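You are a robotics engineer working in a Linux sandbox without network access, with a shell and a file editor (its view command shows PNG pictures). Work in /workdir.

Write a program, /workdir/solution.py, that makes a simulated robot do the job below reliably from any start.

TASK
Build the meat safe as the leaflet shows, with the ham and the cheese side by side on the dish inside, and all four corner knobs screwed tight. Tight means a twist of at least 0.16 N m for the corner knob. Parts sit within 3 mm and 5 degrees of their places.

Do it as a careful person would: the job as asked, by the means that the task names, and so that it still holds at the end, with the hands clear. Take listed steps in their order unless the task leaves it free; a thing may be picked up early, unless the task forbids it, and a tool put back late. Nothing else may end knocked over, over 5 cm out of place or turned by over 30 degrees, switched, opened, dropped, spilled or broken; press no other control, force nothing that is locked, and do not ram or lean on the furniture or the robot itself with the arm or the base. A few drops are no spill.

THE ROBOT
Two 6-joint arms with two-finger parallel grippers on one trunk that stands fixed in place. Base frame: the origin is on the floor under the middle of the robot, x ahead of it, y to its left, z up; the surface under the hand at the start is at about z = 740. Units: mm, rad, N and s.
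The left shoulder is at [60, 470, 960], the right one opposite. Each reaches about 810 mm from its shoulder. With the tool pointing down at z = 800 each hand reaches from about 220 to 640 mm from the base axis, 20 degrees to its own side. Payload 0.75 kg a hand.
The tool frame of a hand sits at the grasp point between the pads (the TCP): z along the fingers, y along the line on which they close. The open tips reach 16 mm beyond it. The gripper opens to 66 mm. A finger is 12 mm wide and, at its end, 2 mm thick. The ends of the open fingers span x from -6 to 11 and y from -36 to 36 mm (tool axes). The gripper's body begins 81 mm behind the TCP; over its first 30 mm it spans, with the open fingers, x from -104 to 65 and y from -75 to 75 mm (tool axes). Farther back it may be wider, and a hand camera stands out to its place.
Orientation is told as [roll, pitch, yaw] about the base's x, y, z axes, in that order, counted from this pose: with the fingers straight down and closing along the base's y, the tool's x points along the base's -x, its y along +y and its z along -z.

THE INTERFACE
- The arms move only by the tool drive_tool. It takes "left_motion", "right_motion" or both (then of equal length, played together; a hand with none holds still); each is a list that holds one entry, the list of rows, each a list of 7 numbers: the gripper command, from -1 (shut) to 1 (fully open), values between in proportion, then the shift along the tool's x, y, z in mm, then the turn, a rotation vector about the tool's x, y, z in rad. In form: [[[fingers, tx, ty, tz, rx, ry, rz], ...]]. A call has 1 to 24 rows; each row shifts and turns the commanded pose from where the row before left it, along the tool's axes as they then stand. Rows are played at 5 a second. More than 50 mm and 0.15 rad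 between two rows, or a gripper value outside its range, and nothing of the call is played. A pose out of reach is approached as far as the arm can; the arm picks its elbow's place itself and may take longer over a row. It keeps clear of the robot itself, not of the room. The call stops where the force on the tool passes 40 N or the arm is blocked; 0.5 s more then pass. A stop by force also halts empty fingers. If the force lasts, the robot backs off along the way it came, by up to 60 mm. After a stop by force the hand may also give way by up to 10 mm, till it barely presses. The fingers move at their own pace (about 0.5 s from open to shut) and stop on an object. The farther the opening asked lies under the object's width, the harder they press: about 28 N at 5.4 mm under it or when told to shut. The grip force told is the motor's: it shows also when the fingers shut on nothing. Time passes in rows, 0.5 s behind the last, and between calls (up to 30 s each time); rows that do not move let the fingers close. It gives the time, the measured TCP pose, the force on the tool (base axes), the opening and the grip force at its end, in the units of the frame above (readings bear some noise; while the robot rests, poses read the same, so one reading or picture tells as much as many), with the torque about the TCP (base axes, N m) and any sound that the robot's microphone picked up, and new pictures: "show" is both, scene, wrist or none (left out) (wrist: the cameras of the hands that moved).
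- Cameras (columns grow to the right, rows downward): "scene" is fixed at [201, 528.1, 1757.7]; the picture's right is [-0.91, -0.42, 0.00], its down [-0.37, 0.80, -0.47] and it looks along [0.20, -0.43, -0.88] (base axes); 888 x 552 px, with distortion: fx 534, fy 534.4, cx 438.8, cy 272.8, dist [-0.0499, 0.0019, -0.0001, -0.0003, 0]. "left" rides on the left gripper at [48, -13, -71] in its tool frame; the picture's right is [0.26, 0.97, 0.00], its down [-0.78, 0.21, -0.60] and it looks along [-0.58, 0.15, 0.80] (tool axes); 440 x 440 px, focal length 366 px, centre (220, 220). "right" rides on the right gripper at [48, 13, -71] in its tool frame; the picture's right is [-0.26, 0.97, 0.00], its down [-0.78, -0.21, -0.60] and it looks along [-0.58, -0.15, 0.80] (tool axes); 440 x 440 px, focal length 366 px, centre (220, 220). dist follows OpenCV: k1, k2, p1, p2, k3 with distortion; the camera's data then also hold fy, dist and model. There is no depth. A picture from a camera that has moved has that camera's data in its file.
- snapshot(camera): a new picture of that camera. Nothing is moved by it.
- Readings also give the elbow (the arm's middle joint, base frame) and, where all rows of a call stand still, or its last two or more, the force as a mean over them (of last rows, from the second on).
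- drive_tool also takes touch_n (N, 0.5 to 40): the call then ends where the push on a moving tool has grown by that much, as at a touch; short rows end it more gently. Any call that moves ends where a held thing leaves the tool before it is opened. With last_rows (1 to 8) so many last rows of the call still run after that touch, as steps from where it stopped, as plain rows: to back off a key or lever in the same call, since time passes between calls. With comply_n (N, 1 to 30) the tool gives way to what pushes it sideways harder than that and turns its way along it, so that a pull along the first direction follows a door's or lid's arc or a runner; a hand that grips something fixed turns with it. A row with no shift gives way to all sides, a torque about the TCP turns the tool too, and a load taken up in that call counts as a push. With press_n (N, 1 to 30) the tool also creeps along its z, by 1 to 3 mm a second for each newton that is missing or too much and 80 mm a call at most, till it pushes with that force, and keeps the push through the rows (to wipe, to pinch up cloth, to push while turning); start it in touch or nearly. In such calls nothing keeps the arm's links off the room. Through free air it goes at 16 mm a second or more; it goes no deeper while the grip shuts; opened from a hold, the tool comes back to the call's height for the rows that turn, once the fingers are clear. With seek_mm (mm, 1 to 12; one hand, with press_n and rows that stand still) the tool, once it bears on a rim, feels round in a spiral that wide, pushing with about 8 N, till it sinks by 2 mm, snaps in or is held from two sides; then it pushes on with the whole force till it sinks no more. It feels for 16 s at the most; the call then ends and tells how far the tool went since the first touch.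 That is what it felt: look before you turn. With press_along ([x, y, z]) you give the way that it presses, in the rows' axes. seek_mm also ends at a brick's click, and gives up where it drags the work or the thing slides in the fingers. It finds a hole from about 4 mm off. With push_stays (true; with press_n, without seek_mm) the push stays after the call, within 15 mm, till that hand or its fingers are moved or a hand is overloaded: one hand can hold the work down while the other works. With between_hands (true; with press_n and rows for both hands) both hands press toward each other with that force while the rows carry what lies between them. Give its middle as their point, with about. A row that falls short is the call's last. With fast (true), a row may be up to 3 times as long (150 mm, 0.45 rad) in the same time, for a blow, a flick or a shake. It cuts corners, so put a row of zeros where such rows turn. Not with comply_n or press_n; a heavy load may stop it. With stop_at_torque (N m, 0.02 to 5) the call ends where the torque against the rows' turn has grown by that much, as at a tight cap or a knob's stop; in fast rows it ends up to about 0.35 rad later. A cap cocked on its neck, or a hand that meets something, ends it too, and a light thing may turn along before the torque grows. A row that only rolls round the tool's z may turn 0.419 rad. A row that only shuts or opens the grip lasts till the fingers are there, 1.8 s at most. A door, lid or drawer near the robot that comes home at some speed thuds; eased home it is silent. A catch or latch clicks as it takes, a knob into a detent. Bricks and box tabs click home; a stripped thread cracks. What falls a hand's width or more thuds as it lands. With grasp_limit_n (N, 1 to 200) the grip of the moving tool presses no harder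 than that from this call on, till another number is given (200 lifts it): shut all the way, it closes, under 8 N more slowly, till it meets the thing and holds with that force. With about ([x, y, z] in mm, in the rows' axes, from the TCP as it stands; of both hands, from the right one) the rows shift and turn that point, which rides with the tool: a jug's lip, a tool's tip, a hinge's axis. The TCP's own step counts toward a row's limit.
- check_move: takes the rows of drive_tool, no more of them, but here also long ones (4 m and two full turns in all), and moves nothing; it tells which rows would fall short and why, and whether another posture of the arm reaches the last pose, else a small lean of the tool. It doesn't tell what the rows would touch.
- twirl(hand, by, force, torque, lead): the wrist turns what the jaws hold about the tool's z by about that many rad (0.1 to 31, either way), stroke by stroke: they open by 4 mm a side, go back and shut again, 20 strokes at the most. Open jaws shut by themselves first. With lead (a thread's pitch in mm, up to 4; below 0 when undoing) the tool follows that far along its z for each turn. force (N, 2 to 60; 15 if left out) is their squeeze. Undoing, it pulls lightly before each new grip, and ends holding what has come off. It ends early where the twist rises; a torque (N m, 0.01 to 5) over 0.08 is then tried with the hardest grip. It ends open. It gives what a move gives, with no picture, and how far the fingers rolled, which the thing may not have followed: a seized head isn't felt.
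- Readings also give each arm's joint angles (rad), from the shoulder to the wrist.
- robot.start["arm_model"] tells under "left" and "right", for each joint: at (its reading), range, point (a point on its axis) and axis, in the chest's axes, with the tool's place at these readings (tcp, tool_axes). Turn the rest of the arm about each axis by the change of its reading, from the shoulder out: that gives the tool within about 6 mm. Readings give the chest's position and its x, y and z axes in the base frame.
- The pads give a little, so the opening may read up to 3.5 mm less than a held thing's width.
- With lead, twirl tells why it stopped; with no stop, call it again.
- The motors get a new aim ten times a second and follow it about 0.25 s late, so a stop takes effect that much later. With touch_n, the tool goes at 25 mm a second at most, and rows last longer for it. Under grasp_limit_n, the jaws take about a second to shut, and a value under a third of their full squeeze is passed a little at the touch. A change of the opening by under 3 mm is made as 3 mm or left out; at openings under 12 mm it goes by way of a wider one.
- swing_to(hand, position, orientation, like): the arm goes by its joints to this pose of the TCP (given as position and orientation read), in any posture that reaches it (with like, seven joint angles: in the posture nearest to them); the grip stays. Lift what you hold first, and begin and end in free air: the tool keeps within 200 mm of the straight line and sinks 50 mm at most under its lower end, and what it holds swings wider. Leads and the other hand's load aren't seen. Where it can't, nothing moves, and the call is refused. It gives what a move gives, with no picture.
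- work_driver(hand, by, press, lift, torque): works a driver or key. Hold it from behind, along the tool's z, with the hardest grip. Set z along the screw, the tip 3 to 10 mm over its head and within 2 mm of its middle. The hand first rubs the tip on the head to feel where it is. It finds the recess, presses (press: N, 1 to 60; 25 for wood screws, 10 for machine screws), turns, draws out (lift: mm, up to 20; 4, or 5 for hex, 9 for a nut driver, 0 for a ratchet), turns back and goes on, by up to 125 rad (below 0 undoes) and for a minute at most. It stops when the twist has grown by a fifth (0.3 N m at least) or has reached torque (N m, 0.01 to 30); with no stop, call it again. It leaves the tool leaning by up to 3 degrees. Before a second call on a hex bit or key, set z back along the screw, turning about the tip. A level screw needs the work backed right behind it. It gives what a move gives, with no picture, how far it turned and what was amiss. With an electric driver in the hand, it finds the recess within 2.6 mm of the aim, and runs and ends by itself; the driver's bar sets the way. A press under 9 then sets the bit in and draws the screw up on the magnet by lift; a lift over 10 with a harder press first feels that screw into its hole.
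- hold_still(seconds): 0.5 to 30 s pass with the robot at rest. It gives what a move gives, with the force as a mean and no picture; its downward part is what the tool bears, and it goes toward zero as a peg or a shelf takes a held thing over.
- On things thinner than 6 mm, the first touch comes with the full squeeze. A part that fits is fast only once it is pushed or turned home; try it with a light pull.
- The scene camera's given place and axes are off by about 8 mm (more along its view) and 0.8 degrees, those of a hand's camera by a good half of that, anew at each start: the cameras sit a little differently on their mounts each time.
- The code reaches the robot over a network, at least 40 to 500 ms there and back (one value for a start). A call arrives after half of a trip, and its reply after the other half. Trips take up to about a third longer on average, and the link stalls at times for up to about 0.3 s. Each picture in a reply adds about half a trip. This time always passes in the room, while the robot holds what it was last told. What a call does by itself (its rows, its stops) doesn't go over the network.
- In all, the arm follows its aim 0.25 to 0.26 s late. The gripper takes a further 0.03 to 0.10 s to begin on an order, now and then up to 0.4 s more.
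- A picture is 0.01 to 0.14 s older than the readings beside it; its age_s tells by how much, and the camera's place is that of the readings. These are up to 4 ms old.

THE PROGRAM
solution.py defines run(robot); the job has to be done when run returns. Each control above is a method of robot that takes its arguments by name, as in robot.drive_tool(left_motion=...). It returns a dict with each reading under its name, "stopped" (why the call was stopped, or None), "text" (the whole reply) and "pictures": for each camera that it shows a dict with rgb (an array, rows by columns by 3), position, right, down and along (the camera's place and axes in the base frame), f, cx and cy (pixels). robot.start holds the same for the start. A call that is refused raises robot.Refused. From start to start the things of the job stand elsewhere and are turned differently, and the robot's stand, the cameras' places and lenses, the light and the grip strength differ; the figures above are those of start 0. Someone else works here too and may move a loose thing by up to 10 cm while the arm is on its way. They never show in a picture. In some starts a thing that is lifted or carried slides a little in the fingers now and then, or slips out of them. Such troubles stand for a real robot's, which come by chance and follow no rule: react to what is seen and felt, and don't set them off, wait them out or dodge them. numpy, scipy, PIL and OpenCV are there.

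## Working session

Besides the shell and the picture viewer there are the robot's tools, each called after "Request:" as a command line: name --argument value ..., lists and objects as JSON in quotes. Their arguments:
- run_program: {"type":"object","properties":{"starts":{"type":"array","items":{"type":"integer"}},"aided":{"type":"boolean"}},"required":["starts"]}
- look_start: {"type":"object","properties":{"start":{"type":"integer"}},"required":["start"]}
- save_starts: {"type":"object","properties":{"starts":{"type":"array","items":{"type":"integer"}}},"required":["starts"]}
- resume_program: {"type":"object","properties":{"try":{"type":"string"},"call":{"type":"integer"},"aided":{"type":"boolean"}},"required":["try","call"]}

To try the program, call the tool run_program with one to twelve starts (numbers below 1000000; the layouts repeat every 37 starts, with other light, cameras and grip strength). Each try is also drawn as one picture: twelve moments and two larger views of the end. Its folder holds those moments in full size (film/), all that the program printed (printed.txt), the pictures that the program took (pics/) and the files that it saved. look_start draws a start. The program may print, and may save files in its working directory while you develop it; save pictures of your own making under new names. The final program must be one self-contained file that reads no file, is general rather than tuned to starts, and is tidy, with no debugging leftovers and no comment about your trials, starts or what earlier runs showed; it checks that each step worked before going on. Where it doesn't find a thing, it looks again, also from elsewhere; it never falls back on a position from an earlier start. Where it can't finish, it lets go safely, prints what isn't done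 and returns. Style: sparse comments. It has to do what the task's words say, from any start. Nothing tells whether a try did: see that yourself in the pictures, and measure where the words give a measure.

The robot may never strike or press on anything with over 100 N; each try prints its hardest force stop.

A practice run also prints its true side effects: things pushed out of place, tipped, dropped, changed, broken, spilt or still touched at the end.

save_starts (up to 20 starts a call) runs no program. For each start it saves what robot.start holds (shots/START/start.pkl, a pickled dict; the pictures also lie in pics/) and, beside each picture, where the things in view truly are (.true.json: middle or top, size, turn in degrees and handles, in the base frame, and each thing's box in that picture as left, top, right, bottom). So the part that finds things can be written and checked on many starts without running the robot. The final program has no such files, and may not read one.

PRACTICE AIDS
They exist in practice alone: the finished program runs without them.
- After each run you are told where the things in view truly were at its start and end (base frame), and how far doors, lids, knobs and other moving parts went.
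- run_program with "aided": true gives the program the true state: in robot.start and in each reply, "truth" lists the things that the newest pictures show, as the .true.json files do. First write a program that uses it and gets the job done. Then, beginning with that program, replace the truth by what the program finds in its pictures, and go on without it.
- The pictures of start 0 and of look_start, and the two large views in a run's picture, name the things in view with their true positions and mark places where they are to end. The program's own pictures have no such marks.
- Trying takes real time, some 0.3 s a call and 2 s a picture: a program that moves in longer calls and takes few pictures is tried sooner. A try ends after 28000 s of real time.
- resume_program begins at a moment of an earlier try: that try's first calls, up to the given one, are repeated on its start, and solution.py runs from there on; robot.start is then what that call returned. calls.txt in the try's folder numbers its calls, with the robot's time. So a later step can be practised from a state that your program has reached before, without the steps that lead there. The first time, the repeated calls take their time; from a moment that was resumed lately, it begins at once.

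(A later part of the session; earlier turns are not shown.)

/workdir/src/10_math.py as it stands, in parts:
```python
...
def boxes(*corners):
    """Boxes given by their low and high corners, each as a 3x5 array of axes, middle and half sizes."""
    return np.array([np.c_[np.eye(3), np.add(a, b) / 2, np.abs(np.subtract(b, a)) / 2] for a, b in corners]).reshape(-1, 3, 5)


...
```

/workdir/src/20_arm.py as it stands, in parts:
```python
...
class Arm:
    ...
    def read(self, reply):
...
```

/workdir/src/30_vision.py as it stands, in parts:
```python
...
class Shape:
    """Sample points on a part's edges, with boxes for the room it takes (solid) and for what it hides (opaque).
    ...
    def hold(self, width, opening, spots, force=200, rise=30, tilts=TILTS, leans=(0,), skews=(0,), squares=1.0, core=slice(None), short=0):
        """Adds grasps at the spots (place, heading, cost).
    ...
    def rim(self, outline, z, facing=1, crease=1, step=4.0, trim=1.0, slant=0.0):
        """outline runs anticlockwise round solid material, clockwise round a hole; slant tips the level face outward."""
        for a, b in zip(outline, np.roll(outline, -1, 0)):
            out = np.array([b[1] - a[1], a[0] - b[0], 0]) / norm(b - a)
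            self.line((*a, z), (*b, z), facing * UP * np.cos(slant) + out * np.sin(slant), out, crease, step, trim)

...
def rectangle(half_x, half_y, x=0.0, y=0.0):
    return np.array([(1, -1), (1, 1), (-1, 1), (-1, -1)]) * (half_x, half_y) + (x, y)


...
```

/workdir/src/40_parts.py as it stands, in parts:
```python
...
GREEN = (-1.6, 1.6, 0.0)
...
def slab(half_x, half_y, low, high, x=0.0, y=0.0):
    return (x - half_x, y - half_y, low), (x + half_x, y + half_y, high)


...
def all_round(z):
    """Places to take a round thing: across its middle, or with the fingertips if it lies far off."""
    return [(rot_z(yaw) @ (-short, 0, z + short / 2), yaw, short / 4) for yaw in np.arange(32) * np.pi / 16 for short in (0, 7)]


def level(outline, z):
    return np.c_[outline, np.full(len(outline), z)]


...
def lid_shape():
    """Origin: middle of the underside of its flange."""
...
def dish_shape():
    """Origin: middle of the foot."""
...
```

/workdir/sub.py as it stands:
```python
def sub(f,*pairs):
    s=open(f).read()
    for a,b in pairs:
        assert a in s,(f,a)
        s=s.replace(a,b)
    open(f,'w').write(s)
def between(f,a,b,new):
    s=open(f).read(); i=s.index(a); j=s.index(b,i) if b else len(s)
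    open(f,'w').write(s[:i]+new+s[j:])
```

```bash
cd /workdir && cat h9.py st.py; grep -h -A14 "PLAN.*panel" runs/049_start22[4-6]*/log.txt | cut -c1-260 | head -90
```

```text
from off import *
def variant(kind,depth=6,hx=77,hy=52,TOP=6.2,w=0):
    s = Shape(GREEN, boxes(slab(83, 58, 0, TOP), slab(hx, hy, -depth, 0), slab(11, 11, 8, 32)), pure=True)
    s.rim(rectangle(83, 58), TOP, crease=1 if kind=='C' else -1, step=5, trim=5)
    s.rim(rectangle(83, 58), 0, facing=-1, crease=-1, step=5, trim=5, slant=0 if kind=='A' else np.pi/4)
    if kind!='A': s.rim(rectangle(hx, hy), -depth, facing=-1, crease=-1, step=5, trim=5)
    for x in (-39.8, 39.8): s.rim(rectangle(27.8+w, 43+w, x)[::-1], TOP, crease=-1, step=6, trim=3)
    s.tips = level(rectangle(77, 52), -6)
    return s
import re
V={'A':variant('A'),'B':variant('B'),'C':variant('C'),'Bw':variant('B',w=0.5),'B76':variant('B',6,76.3,51.3)}
res={k:[] for k in V}
for r in sorted(glob.glob('runs/049_start*'))[:11]:
    L=open(r+'/log.txt').read(); L=L[L.rindex('PLAN lid'):]
    G=[eval(x) for x in re.findall(r'study lid (\[[\d, ]+\])',L)]
    D=load(r[5:]); j=restore(f'{r}/ck_survey.pkl'); hover=G[1]; seated=G[-1]
    line=r[5:]
    for name,s in V.items():
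        j.lid.shape=s; o=[]
        for ks in (hover[:2],seated):
            for t,(n,_,T) in zip(j.world,D[ks[-1]]['things']): t.T=T
            vs=[view(D[k]) for k in ks]; T0=j.lid.T=raised(j.lid.T,1.8)
            sh=fit(vs,[Freedom([j.lid],(3,3,3,.04,.04,.04)),resting([j.frame],1.5,0.01,height=0.1)],j.world,WIDE,FAIR)[0]
            rel=untwist(inv(j.frame.T)@j.lid.T@flat(0,0,0,np.pi*round(yaw_of(inv(j.frame.T)@j.lid.T)/np.pi)))
            o+=[sh,j.lid.shown,*(untwist(inv(T0)@j.lid.T)[:3] if ks is not seated else [norm(rel[:2]),rel[2],57*norm(rel[3:])])]
        res[name].append(o)
    del D
for k,v in res.items():
    v=np.array(v); print(k,'hover share',v[:,0].round(2),'n',v[:,1].mean().round(),'dz',v[:,4].mean().round(1)); print('   seated share',v[:,5].mean().round(2),v[:,5].min().round(2),'n',v[:,6].mean().round(),'across',v[:,7].mean().round(2),'up',v[:,8].mean().round(2),v[:,8].std().round(2),'turn',v[:,9].mean().round(2))
import re,sys,glob,collections
R=collections.defaultdict(list)
for f in sorted(sum([glob.glob(f'runs/{r}_*/log.txt') for r in sys.argv[1:]],[])):
    txt=open(f).read().split('FAILED')[0]
    for blk in re.split(r'(?=PLAN )',txt)[1:]:
        name=blk.split()[1]
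        n=len(re.findall(r'try \d+',blk))
        R[name].append(str(n)+('!' if 'TROUBLE' in blk else ''))
for k,v in R.items(): print(k,' '.join(v))
PLAN panel left 1.1 tilt 20 [ 13.   0. 118.]   to [  0. -72.   0.] yaw -0.0 lean 0.0 call 463
   refind panel [138] share 0.84 of 61 moved [ 0.21 -0.25 -0.   -0.    0.    0.12]
   refind panel [138, 139] share 0.71 of 75 moved [ 0.36  0.23 -0.01 -0.   -0.   -0.04]
   refind panel [138, 139, 140] share 0.75 of 75 moved [ 0.42 -0.01 -0.13 -0.    0.    0.01]
   shut 5.1 miss [ 0.7  -1.01  1.47  0.1   0.15  0.12]
   study panel [141, 142, 143] share 0.76 of 231 moved [ 0.58 -0.52  0.13 -0.56 -0.43  0.36] base 169/182 [-0.04  0.46  0.16] post 353/392 [ 0.25 -0.19 -0.11] post 169/215 [ 0.42  0.03 -0.19]
   try 0 133:+0.1(1.8) 130:-1.3(1.4) 129:-3.2(1.8) 128:-0.3(1.0) 128:-1.7(1.7) 128:+5.3(0.9) 120:-1.7(0.9) 116:-2.4(0.3)    study panel [144, 145] share 0.69 of 127 moved [ 1.05  0.21  0.44  0.27 -0.07 -0.55] base 100/119 [ 0.09 -0.23 -0.01] post 144/170 [-0.5
   entered [-10.34 -10.32 -10.5  -10.51] 102:-2.7(0.6) 90:-0.0(0.7) 78:-0.6(0.8) 66:-0.8(0.4) 54:-0.6(0.3) 42:+0.2(0.3) 31:-1.9(1.8) 23:-0.3(1.0) 18:-0.4(1.0) 13:+0.1(1.0) 9:-1.5(0.7) 5:-0.3(0.4) 1:-0.2(1.3) -2:+2.8(1.8) [ 0.  -1.3  3.1]
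   study panel [146, 147] share 0.86 of 88 moved [-0.23 -0.01  0.05  0.06 -0.02  0.19] base 65/75 [ 0.02  0.05 -0.02] post 95/108 [ 0.01  0.04 -0.71] post 82/92 [ 0.17  0.12 -0.16]
   study panel [146, 147] share 0.88 of 88 moved [ 0.29  0.91 -0.58  0.36 -0.16  0.11] base 65/75 [-0.23  0.02  0.01] post 95/109 [ 0.02  0.21 -0.25] post 82/92 [-0.16  0.11 -0.04]
   sits? across 0.2 up 0.1 turn 0.2
   study panel [148, 149] share 0.91 of 98 moved [-0.18 -0.29 -0.35  0.07  0.05  0.28] base 86/95 [0.05 0.07 0.06] post 134/150 [ 0.18 -0.17  0.11] post 83/93 [ 0.14  0.14 -0.01]
   study panel [148, 149] share 0.90 of 97 moved [-0.4   1.36 -0.74  0.79  0.23  0.14] base 85/95 [-0.   -0.27 -0.02] post 133/150 [-0.38  0.06  0.02] post 83/93 [ 0.01 -0.17 -0.01]
   sits? across 0.4 up -0.3 turn 0.2
CHECKPOINT set_panel_3 call 517 cpu 169
PLAN panel left 7.5 tilt 34 [ 39.   0. 118.]  handover to [-97.   0.   0.] yaw -90.0 lean 0.0 call 517
   refind panel [150] share 0.60 of 30 moved [ 0.39  0.04 -0.   -0.    0.   -1.08]
   refind panel [150, 151] share 0.81 of 54 moved [-1.03 -0.07 -0.1   0.    0.    0.25]
   refind panel [150, 151, 152] share 0.71 of 55 moved [-0.53 -0.03 -0.2   0.    0.    0.03]
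   shut 5.1 miss [-0.18  0.33 -0.3   0.1   0.    0.33]
   study panel [153, 154] share 0.64 of 208 moved [ 2.28 -0.04 -1.17 -0.05 -0.93  0.55]
   study panel [153, 154, 155] share 0.64 of 236 moved [ 0.18 -0.21 -0.13 -0.06 -0.05 -0.09]
   shut 5.1 miss [-0.91 -0.19  1.48  0.09 -0.23  0.01]
   study panel [156, 157, 158] share 0.77 of 186 moved [ 1.69  0.3   2.06 -0.12 -1.06  0.33] base 38/54 [-0.74 -0.09 -0.1 ] post 249/302 [-1.19 -0.19  0.59] post 305/365 [-0.8  -0.9   0.83]
   try 0 133:-2.1(1.2) 130:-2.4(1.2) 129:-1.8(0.8) 120:-0.9(1.0) 116:+1.3(1.0)    study panel [159, 160] share 0.75 of 95 moved [-1.76  0.18  0.23  0.15  0.36 -0.67] base 50/54 [ 0.47  0.65 -0.02] post 88/108 [ 0.41  0.75 -0.08] post 197/243 [-0.54  0.55  0.44
   entered [-6.76 -6.74 -7.33 -7.35] 105:+1.1(0.8) 93:+1.0(0.3) 81:+0.5(0.9) 69:+0.3(0.9) 57:+0.8(1.1) 45:+0.5(1.1) 34:+1.0(1.5) 25:+1.0(1.5) 19:+1.0(1.9) 14:+1.9(1.3) 10:+0.4(1.2) 6:+0.6(1.7) 2:+1.0(1.5) -2:+1.1(1.4) [ 0.1 -0.2  2.1]
   study panel [161, 162] share 0.72 of 50 moved [ 0.29  0.11 -0.22 -0.03  0.03 -0.48] base 30/30 [-0.42 -0.07 -0.12] post 91/115 [-0.54  0.28 -0.06] post 107/132 [-0.15 -0.38  0.71]
   study panel [161, 162] share 0.73 of 51 moved [ 0.26 -0.48  0.11 -0.3  -0.14 -0.32] base 30/30 [ 0.16 -0.2   0.02] post 92/115 [ 0.29 -0.19 -0.  ] post 108/132 [ 0.21 -0.05  0.65]
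   sits? across 0.5 up -0.2 turn 0.8
   study panel [163, 164] share 0.68 of 81 moved [ 0.47  0.57 -0.31 -0.1  -0.05 -0.21] base 39/43 [ 0.15 -0.    0.09] post 88/115 [ 0.15 -0.19 -0.  ] post 188/269 [ 0.31 -0.12 -0.44]
--
PLAN panel left 0.0 tilt 0 [  0.   0. 118.]   to [97.  0.  0.] yaw 90.0 lean 0.0 call 588
   refind panel [165] share 0.86 of 59 moved [ 0.08  0.24  0.   -0.   -0.   -0.24]
   refind panel [165, 166] share 0.74 of 62 moved [ 0.28  0.07  0.04 -0.   -0.    0.1 ]
   refind panel [165, 166, 167] share 0.65 of 66 moved [ 0.35 -0.13 -0.03 -0.    0.   -0.  ]
   shut 5.1 miss [ 0.02  0.11  1.49 -0.15  0.16  0.15]
   study panel [168, 169, 170] share 0.88 of 177 moved [ 1.16 -0.68  1.07  0.21 -0.18 -0.24] base 53/62 [-0.26 -0.04 -0.03] post 316/382 [-0.18 -0.25 -0.73] post 244/267 [0.1  0.15 0.84]
   try 0 133:-0.0(1.2) 130:-0.3(0.5) 129:-0.6(0.6) 120:-0.1(0.6) 116:-0.6(1.2)    study panel [171, 172] share 0.85 of 94 moved [-0.96  0.03 -0.91 -0.29  0.76  0.31] base 63/69 [0.81 0.26 0.03] post 234/269 [-0.43 -0.29 -0.01] post 73/87 [ 0.27 -0.91 -0.06]
   entered [-8.31 -8.27 -7.   -7.03] 104:-0.4(0.3) 92:+0.0(0.9) 80:+0.6(1.0) 68:+0.6(1.1) 56:+0.6(1.7) 44:+0.5(1.6) 33:+0.4(1.1) 25:-0.4(1.0) 19:+0.1(0.6) 14:+0.7(1.1) 10:+0.4(0.8) 6:-0.2(1.1) 2:-0.3(1.3) -2:+2.7(0.8) [-0.6 -0.3  6.6]
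   study panel [173, 174] share 0.84 of 68 moved [ 0.22  0.5  -0.31 -0.17 -0.03 -0.23] base 39/41 [ 0.16 -0.03 -0.14] post 145/181 [-0.47  0.33  0.19] post 78/94 [-0.01 -0.03 -0.51]
   study panel [173, 174] share 0.89 of 64 moved [ 0.33  0.59 -1.11 -0.02 -0.31  0.01] base 39/40 [-0.19 -0.05  0.01] post 146/182 [0.21 0.06 0.07] post 78/94 [ 0.13  0.21 -0.05]
   sits? across 0.6 up -0.3 turn 0.2
   study panel [175, 176] share 0.93 of 86 moved [-0.53 -0.29 -0.37 -0.14 -0.03 -0.07] base 52/54 [-0.3   0.31  0.07] post 181/222 [ 0.37 -0.36 -0.79] post 78/94 [0.52 0.08 0.21]
   study panel [175, 176] share 0.95 of 78 moved [-0.92 -0.47 -0.23  0.24 -0.11  0.21] base 52/55 [-0.01 -0.21 -0.02] post 180/222 [-0.08  0.3  -0.36] post 78/94 [-0.13  0.06  0.08]
   sits? across 0.8 up -0.3 turn 0.2
CHECKPOINT set_panel_0 call 641 cpu 199
PLAN panel left 0.0 tilt 0 [  0.   0. 118.]   to [ 0. 72.  0.] yaw 180.0 lean 0.0 call 641
   refind panel [177] share 0.87 of 67 moved [ 0.07  0.33  0.02 -0.   -0.   -0.24]
   refind panel [177, 178] share 0.80 of 70 moved [ 0.2  -0.09  0.05 -0.   -0.    0.04]
   refind panel [177, 178, 179] share 0.84 of 76 moved [ 0.32 -0.07 -0.03 -0.   -0.    0.05]
   shut 5.1 miss [ 0.24 -0.29  1.49  0.01 -0.05  0.21]
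   study panel [180, 181, 182] share 0.83 of 215 moved [ 0.04  0.    1.71 -0.2   0.3   0.31] base 65/81 [-0.7  -0.58  0.21] post 134/160 [ 1.   -0.55 -0.59] post 304/352 [1.19 0.76 0.97]
   try 0 133:-3.3(2.0) 133:+0.5(0.8) 130:-3.3(1.5) 129:-0.2(0.5) 120:-2.0(1.5) 116:-2.0(2.1)    study panel [183, 184] share 0.80 of 114 moved [-0.71  0.32 -0.21 -0.2  -0.1  -0.36] base 57/67 [ 0.56  0.33 -0.03] post 69/98 [-0.03  0.55 -0.54] post 123/149 [-0.
   entered [-10.05 -10.02  -9.44  -9.47] 102:+0.6(1.1) 90:+0.0(0.6) 78:+0.1(1.2) 66:-0.1(0.4) 54:+0.6(0.6) 42:+0.7(0.9) 32:+0.3(1.3) 24:-0.0(0.7) 18:+0.2(0.8) 13:-0.6(0.7) 9:-0.1(0.6) 5:+0.1(0.7) 1:-0.1(0.5) -2:+1.3(0.7) [0.2 0.3 6.5]
   study panel [185, 186] share 0.74 of 98 moved [ 0.36 -0.57  0.09  0.01  0.04 -0.29] base 36/37 [ 0.44 -0.07  0.04] post 59/67 [ 0.14  0.18 -0.12] post 112/126 [-0.56  0.42 -0.4 ]
   study panel [185, 186] share 0.73 of 97 moved [-0.6  -0.48  1.07  0.08  0.46 -0.52] base 36/37 [-0.21  0.24  0.06] post 59/67 [-0.14 -0.29 -0.02] post 112/124 [ 0.29 -0.15 -0.42]
   sits? across 0.8 up 0.2 turn 0.2
   study panel [187, 188] share 0.58 of 118 moved [ 0.42 -0.2   0.49  0.12  0.08  0.2 ] base 50/53 [ 0.27 -0.24 -0.03] post 59/68 [ 0.28  0.25 -0.12] post 106/125 [-0.3   0.51 -0.32]
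   study panel [187, 188] share 0.56 of 118 moved [ 0.31  0.81  1.02  0.27 -0.3   0.43] base 50/52 [0.1  0.33 0.04] post 57/66 [-0.33 -0.05  0.04] post 108/127 [-0.04 -0.33 -0.16]
   sits? across 0.6 up 0.7 turn 0.3
CHECKPOINT set_panel_1 call 696 cpu 217
--
PLAN panel left 2.3 tilt 28 [-26.   0. 118.]   to [  0. -72.   0.] yaw 180.0 lean 0.0 call 431
   refind panel [131] share 0.92 of 50 moved [-0.72  0.45 -0.    0.   -0.   -0.42]
   refind panel [131, 132] share 0.91 of 55 moved [-0.28  0.03 -0.13  0.   -0.    0.02]
   refind panel [131, 132, 133] share 0.85 of 53 moved [-0.29 -0.01 -0.21  0.   -0.    0.  ]
   shut 5.0 miss [ 0.68 -0.35  1.25  0.19  0.18 -0.19]
   study panel [134, 135, 136] share 0.86 of 193 moved [-2.03 -0.83 -0.26 -0.79  0.18  1.17] base 128/138 [0.35 0.07 0.1 ] post 403/443 [ 0.27 -0.18 -0.32] post 232/295 [ 0.9  -0.03  0.24]
   try 0 133:-1.7(1.7) 130:-2.7(1.2) 129:-2.0(1.5) 128:-3.6(0.9) 120:+3.8(0.6) 120:+4.4(2.7) [ 0.6 -0.8  3.8]
   study panel [137, 138] share 0.92 of 102 moved [-0.06  0.13 -0.36  0.32 -1.32  0.33] base 87/96 [-0.26 -0.05  0.05] post 194/213 [-0.13  0.19  0.04] post 193/243 [-0.06  0.08  0.28]
   try 1 133:-3.2(1.0) 133:-2.2(2.8) 130:-3.9(1.3) 129:-2.7(1.4) 128:-1.3(1.8) 128:-1.1(1.5) 128:-0.8(1.4) 128:-0.7(1.3) 128:-0.3(1.0) 120:+1.5(1.2) 116:+0.7(0.5)    study panel [139, 140] share 0.90 of 103 moved [ 0.09  0.05  0.36 -0.2  -0.02 -0.04] base 88/9
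   entered [-7.6  -7.62 -7.58 -7.56] 104:+1.9(0.9) 92:-0.1(0.7) 80:+0.5(1.8) 68:+0.4(2.3) 56:+0.0(1.6) 44:+0.5(2.2) 33:+0.3(2.5) 25:+1.5(3.2) 19:+2.1(2.6) 14:+1.2(2.2) 10:+0.8(2.1) 6:+0.2(1.6) 2:-0.9(1.5) -2:+1.6(1.6) [0.  1.5 4.5]
   study panel [141, 142] share 0.80 of 83 moved [ 0.4   0.36 -0.11 -0.12  0.06  0.02] base 19/20 [-0.9   0.11 -0.2 ] post 149/180 [-0.23  1.23 -0.61] post 132/167 [-1.44  0.08  0.13]
   study panel [141, 142] share 0.81 of 83 moved [ 1.04 -0.79  0.3  -0.2   0.18  0.01] base 19/20 [-0.22 -0.16 -0.01] post 148/165 [-0.2   0.27 -0.14] post 133/167 [-0.32 -0.27 -0.08]
   sits? across 1.6 up -0.0 turn 0.1
   study panel [143, 144] share 0.88 of 126 moved [-0.06 -0.35 -0.09  0.24  0.01 -0.28] base 38/41 [ 0.71 -0.14 -0.1 ] post 182/237 [-0.27 -0.49 -0.02] post 126/167 [ 0.47  0.08 -0.14]
   study panel [143, 144] share 0.88 of 129 moved [ 1.39  0.03  0.1   0.53 -0.1  -0.38] base 38/41 [ 0.17  0.03 -0.  ] post 182/237 [ 0.06 -0.09  0.01] post 127/167 [0.1  0.07 0.04]
--
PLAN panel left 6.0 tilt 46 [-26.   0. 118.]  handover to [-97.   0.   0.] yaw 90.0 lean 0.0 call 503
   refind panel [145] share 0.88 of 64 moved [-0.03  0.53  0.05  0.    0.   -0.14]
   refind panel [145, 146] share 0.79 of 73 moved [-0.34  0.05 -0.08  0.    0.   -0.05]
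   refind panel [145, 146, 147] share 0.80 of 71 moved [-0.   -0.05 -0.15  0.    0.   -0.  ]
   shut 5.0 miss [-1.51 -0.08  0.65  0.08 -0.25  0.04]
   study panel [148, 149] share 0.74 of 195 moved [ 1.5  -0.28 -1.69 -0.29  0.42  0.45]
   study panel [148, 149, 150] share 0.76 of 242 moved [ 0.29  0.48  0.01  0.18 -0.07 -0.19]
   shut 5.0 miss [-1.04  0.15  2.12  0.26  0.03 -0.08]
   study panel [151, 152, 153] share 0.86 of 174 moved [ 0.22  1.1  -0.08  0.2  -0.44  0.57] base 54/78 [-0.62 -0.15  0.03] post 278/326 [-0.74 -0.39 -0.82] post 311/340 [ 0.31 -0.39  0.04]
   try 0 133:+1.3(0.8) 130:+1.1(1.1) 129:-0.2(1.1) 128:+0.5(0.9) 120:+0.2(2.1) 116:+0.1(1.9)    study panel [154, 155] share 0.94 of 111 moved [-0.22 -0.43  0.99 -0.24  0.11  0.07] base 57/59 [-0.15 -0.47  0.2 ] post 183/227 [ 0.21 -0.76  0.49] post 79/90 [ 0.
   entered [-9.08 -9.06 -8.58 -8.6 ] 103:+0.7(1.3) 91:+0.6(0.8) 79:+1.0(0.3) 67:+0.9(0.5) 55:+0.2(0.8) 43:+1.2(1.3) 32:+0.6(1.3) 24:+0.9(1.0) 18:-0.5(1.6) 14:-0.4(1.2) 10:-0.2(0.7) 6:-0.4(1.8) 2:-2.1(1.2) [0.  0.3 0.4]
   study panel [156, 157] share 0.75 of 64 moved [-0.33 -1.21 -0.17  0.13 -0.01 -0.  ] base 14/17 [ 0.03  0.64 -0.11] post 111/142 [-0.04  0.96 -0.53] post 77/94 [-0.73  0.04 -0.35]
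```

```bash
cd /workdir && cp -r src src_bak10 && python3 - <<'E'
from sub import *
between('src/40_parts.py','def lid_shape():','def dish_shape():','''def lid_shape():
    """Origin: middle of the underside of its flange."""
    s = Shape(GREEN, boxes(slab(83, 58, 0, 6.2), slab(77, 52, -6, 0), slab(11, 11, 6.2, 32)), pure=True)
    s.rim(rectangle(83, 58), 6.2, crease=-1, step=5, trim=5)
    s.rim(rectangle(83, 58), 0, facing=-1, crease=-1, step=5, trim=5, slant=np.pi / 4)
    s.rim(rectangle(77, 52), -6, facing=-1, crease=-1, step=5, trim=5)
    for x in (-39.8, 39.8):
        s.rim(rectangle(28.3, 43.5, x)[::-1], 6.2, crease=-1, step=6, trim=3)
    s.tips = level(rectangle(77, 52), -6)
    s.hold(22, 46, all_round(26.7), core=slice(0, 2))
    return s


''')
E
python3 st.py 047 048 049 | cut -c1-400; python3 - <<'E'
import re,glob
# panel stalls near the bottom
n=0;tot=0
for f in sorted(glob.glob('/workdir/runs/04[789]_start*/log.txt')):
    t=open(f).read()
    for blk in re.split(r'(?=PLAN )',t)[1:]:
        if blk.split()[1]!='panel': continue
        tot+=1
        ent=re.findall(r'entered \[[^\]]*\] (.*)',blk)
        deep=[e for e in ent if re.search(r' -?\d:',e)]
        if len(deep)>1:
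            n+=1; print(f[-25:-8],[e[-75:] for e in deep], re.findall(r'sits\? (.*)',blk))
print(n,tot)
E
grep -n "class Thing" -A22 src/30_vision.py; grep -n "lid" src/70_survey.py src/60_rig.py | grep -v solid
```

```text
dish 1 1 1 1 1 1 1 1 1 1 1 1 1 1 1 1 0! 1 1 1 1 1 1 1 1 1 1 1 1 1 1 1 1 1 1 1 1 1 1 0! 1 1
ham 1 1 1 0 1 0 1 1 1 1 1 0 2 1 5 1 0 2 1 1 1 0 2 1 0 3! 0! 1 1 1 2 0 2 1 0 0 1 1 1 0 1 1 0 1 0 1 1 0 1 0 0! 0 1 2 0 1 2 2 1 1 0 1 1 1 1 2 1 0 0!
cheese 1 1 2 2 1 1 2 3 1 1 1 2 2 1 1 1 0! 1 2 1 1 1 1 1 1 2 2 5 2 1 2 1 1 1 2 2 2 1 1
post 3 2 4 1 1 1 1 2 1 11 1 1 1 1 1 2 2 1 1 1 1 1 1 1 2 1 3 3 1 1 1 1 1 1 1 1 2 1 2 1 2 2 1 1 2 3 1 1 1 1 1 1 1 1 5 1 8 3 1 1 2 1 1 1 1 1 1 4 1 2 2 2 5 1 1 1 1 1 4 1 1 1 1 1 1 1 1 2 2 1 1 1 3 2 1 1 1 1 2 1 1 4 1 1 2 3 2 1 1 2 1 2 2 1 2 1 2 1 1 1 1 1 1 1 2 1 1 1 3 2 1 1 1 1 1 1 2 1 2 1 1 1 1 2 2 1 1 1 2
panel 1 2 1 3 1 1 1 1 5 1 10 1 0! 1 1 1 1 1 1 1 2 1 1 5 1 6 2 1 1 1 1 1 1 2 2 7 3 3! 2 0! 1 1 1 1 1 2 1 1 1 1 5 1 1 1 1 1 7 2 2 1 1 1 2 1 1 1 2 1 1 1 1 1 1 1 1 1 1 1 1 1 1 5 1 1 1 1 1 1 1 1 12 1 1 1 1 1 2 1 1 1 1 1 2 1 1 2 1 1 1 3! 12! 6 1 2 1 1 2 5 1 1 1 2 5! 5 5 12! 0 8 2 9 6 1 2 1 1 2 2 1 4 1 1 1 1 1
top 1 1 2 1 1 1 2 1 1 1 1 2 1 1 1 1 2 1 1 1 1 1 1 1 1 1 1 1 1 1 1 1 1 1 1
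knob 2 2 1 1 1 1 1 1 1 2 2 1 1 1 1 1 1 1 1 1 1 1 1 1 1 1 1 1 1 1 1 1 2 1 1 1 1 1 1 1 1 1 1 1 1 1 1 1 1 1 1 1 1 0! 1 1 1 1 1 1 1 1 1 1 1 1 1 1 1 2 1 1 1 1 1 1 1 1 1 1 2 1 1 1 1 1 1 1 1 1 1 1 1 1 1 1 1 1 1 1 1 1 1 1 1 1 1 1 1 1 1 1 1 1 1 1 1 1 0! 1 1 1 1 1 1 2 1 2 1 1 1 1 1 0! 1 1 1 1 1 1 1 1 1 1 1 3 1 1
lid 3 1 2 6 1 1 6 6 1 1 2 1 1 1 1 6 3 1 2 1 1 6! 1 1 1 9 1 1 1 1 1 1 1 1 1 1
runs/047_start205 ['0.3(0.9) 7:+1.4(1.5) 3:+0.8(1.8) -1:+2.2(1.2) -2:+1.7(0.7) [ 1.3 -1.   4.2]', '0.0(0.9) 10:-0.9(1.3) 6:+0.7(1.1) 2:+2.4(1.3) -2:+2.5(0.8) [-3.   2.1 -0.2]'] ['across 0.8 up 2.6 turn 1.0', 'across 0.7 up 0.6 turn 0.5', 'across 0.4 up 0.5 turn 0.2']
runs/048_start221 ['1.1(0.3) 10:-0.0(0.3) 6:+0.8(0.3) 2:+0.4(0.6) -2:+1.5(1.1) [ 0.2 -0.2  3.7]', '0.1(0.8) 10:+0.3(1.0) 6:-0.8(1.0) 2:-0.8(0.9) -2:+1.1(1.7) [-0.9 -0.5  4.6]'] ['across 2.3 up 2.8 turn 1.6', 'across 0.8 up 0.2 turn 0.1', 'across 0.2 up -0.0 turn 0.3']
runs/049_start230 ['2.2(0.7) 10:+0.9(1.6) 6:+2.5(2.1) 2:+2.3(1.8) -2:+2.4(1.5) [-0.3  0.6  3.4]', '0.9(0.6) 6:+1.1(0.9) 2:-0.2(1.5) -2:+2.8(1.0) -2:+2.8(1.2) [ 0.1 -0.5  5.6]'] ['across 1.2 up 3.6 turn 0.8', 'across 1.2 up -0.2 turn 0.6', 'across 0.7 up 0.2 turn 0.3']
runs/049_start231 ['3.8(1.1) 6:-0.4(1.2) 2:+3.2(1.4) -2:+5.4(3.1) -2:+5.4(2.8) [ 0.  -1.2  5.7]', '0.4(1.2) 6:-2.5(1.1) 2:+0.7(1.8) -2:+4.8(2.0) -2:+5.3(2.2) [-2.2 -2.2  6.6]'] []
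runs/049_start231 ['0.7(0.9) 10:-2.0(1.8) 6:-0.7(1.2) 2:-0.6(1.7) -2:+2.0(1.0) [-0.4  0.3  4.2]', '17:-0.1(1.0) 13:-2.5(0.9) 9:+1.0(0.6) 5:-0.3(1.1) 1:-0.4(0.8) [0.7 0.8 0.7]'] ['across 2.1 up 3.0 turn 1.3', 'across 0.7 up 0.3 turn 0.1', 'across 1.0 up 0.2 turn 0.2']
5 144
110:class Thing:
111-    """A part at the pose T. It stands on another thing, or on the table; grip is its pose in the hand that holds it."""
112-
113-    def __init__(self, name, shape, T, on=None):
114-        self.name, self.shape, self.T, self.on = name, shape, T, on
115-        self.grip, self.origin, self.doubt, self.balks = None, None, 0.0, 0
116-
117-
118-class View:
119-    """A hand camera's picture with the camera's calibrated pose."""
120-
121-    def __init__(self, picture, arm):
122-        self.rgb, self.arm, self.q = picture["rgb"], arm, arm.q.copy()
123-        self.f, self.centre = picture["f"], np.array([picture["cx"], picture["cy"]]) - 0.5
124-        self.size = np.array(self.rgb.shape[1::-1])
125-        self.image = cv2.GaussianBlur(self.rgb.astype(np.float32), (0, 0), 0.7)
126-        self.T = arm.tool() @ arm.mount
127-        self.blockers = arm.rig.other(arm).body()
128-        self.carried = {a.held: (a, a.tool()) for a in arm.rig.arms if a.held}
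129-        self.free = np.ones(self.rgb.shape[:2], np.uint8)
130-        for side in (-1, 1):
131-            finger = apply(arm.tool(), (FINGER_OUTLINE + (0, arm.width / 2, 0)) * (1, side, 1))
132-            cv2.fillConvexPoly(self.free, cv2.convexHull(self.project(finger)[0].astype(np.int32)), 0)
src/70_survey.py:101:        self.lid = Thing("lid", lid_shape(), flat(0, 0, TABLE + 6))
src/70_survey.py:194:        self.find([self.lid], near(280, -410), 190, turns(180, 6), 8, 380)
```

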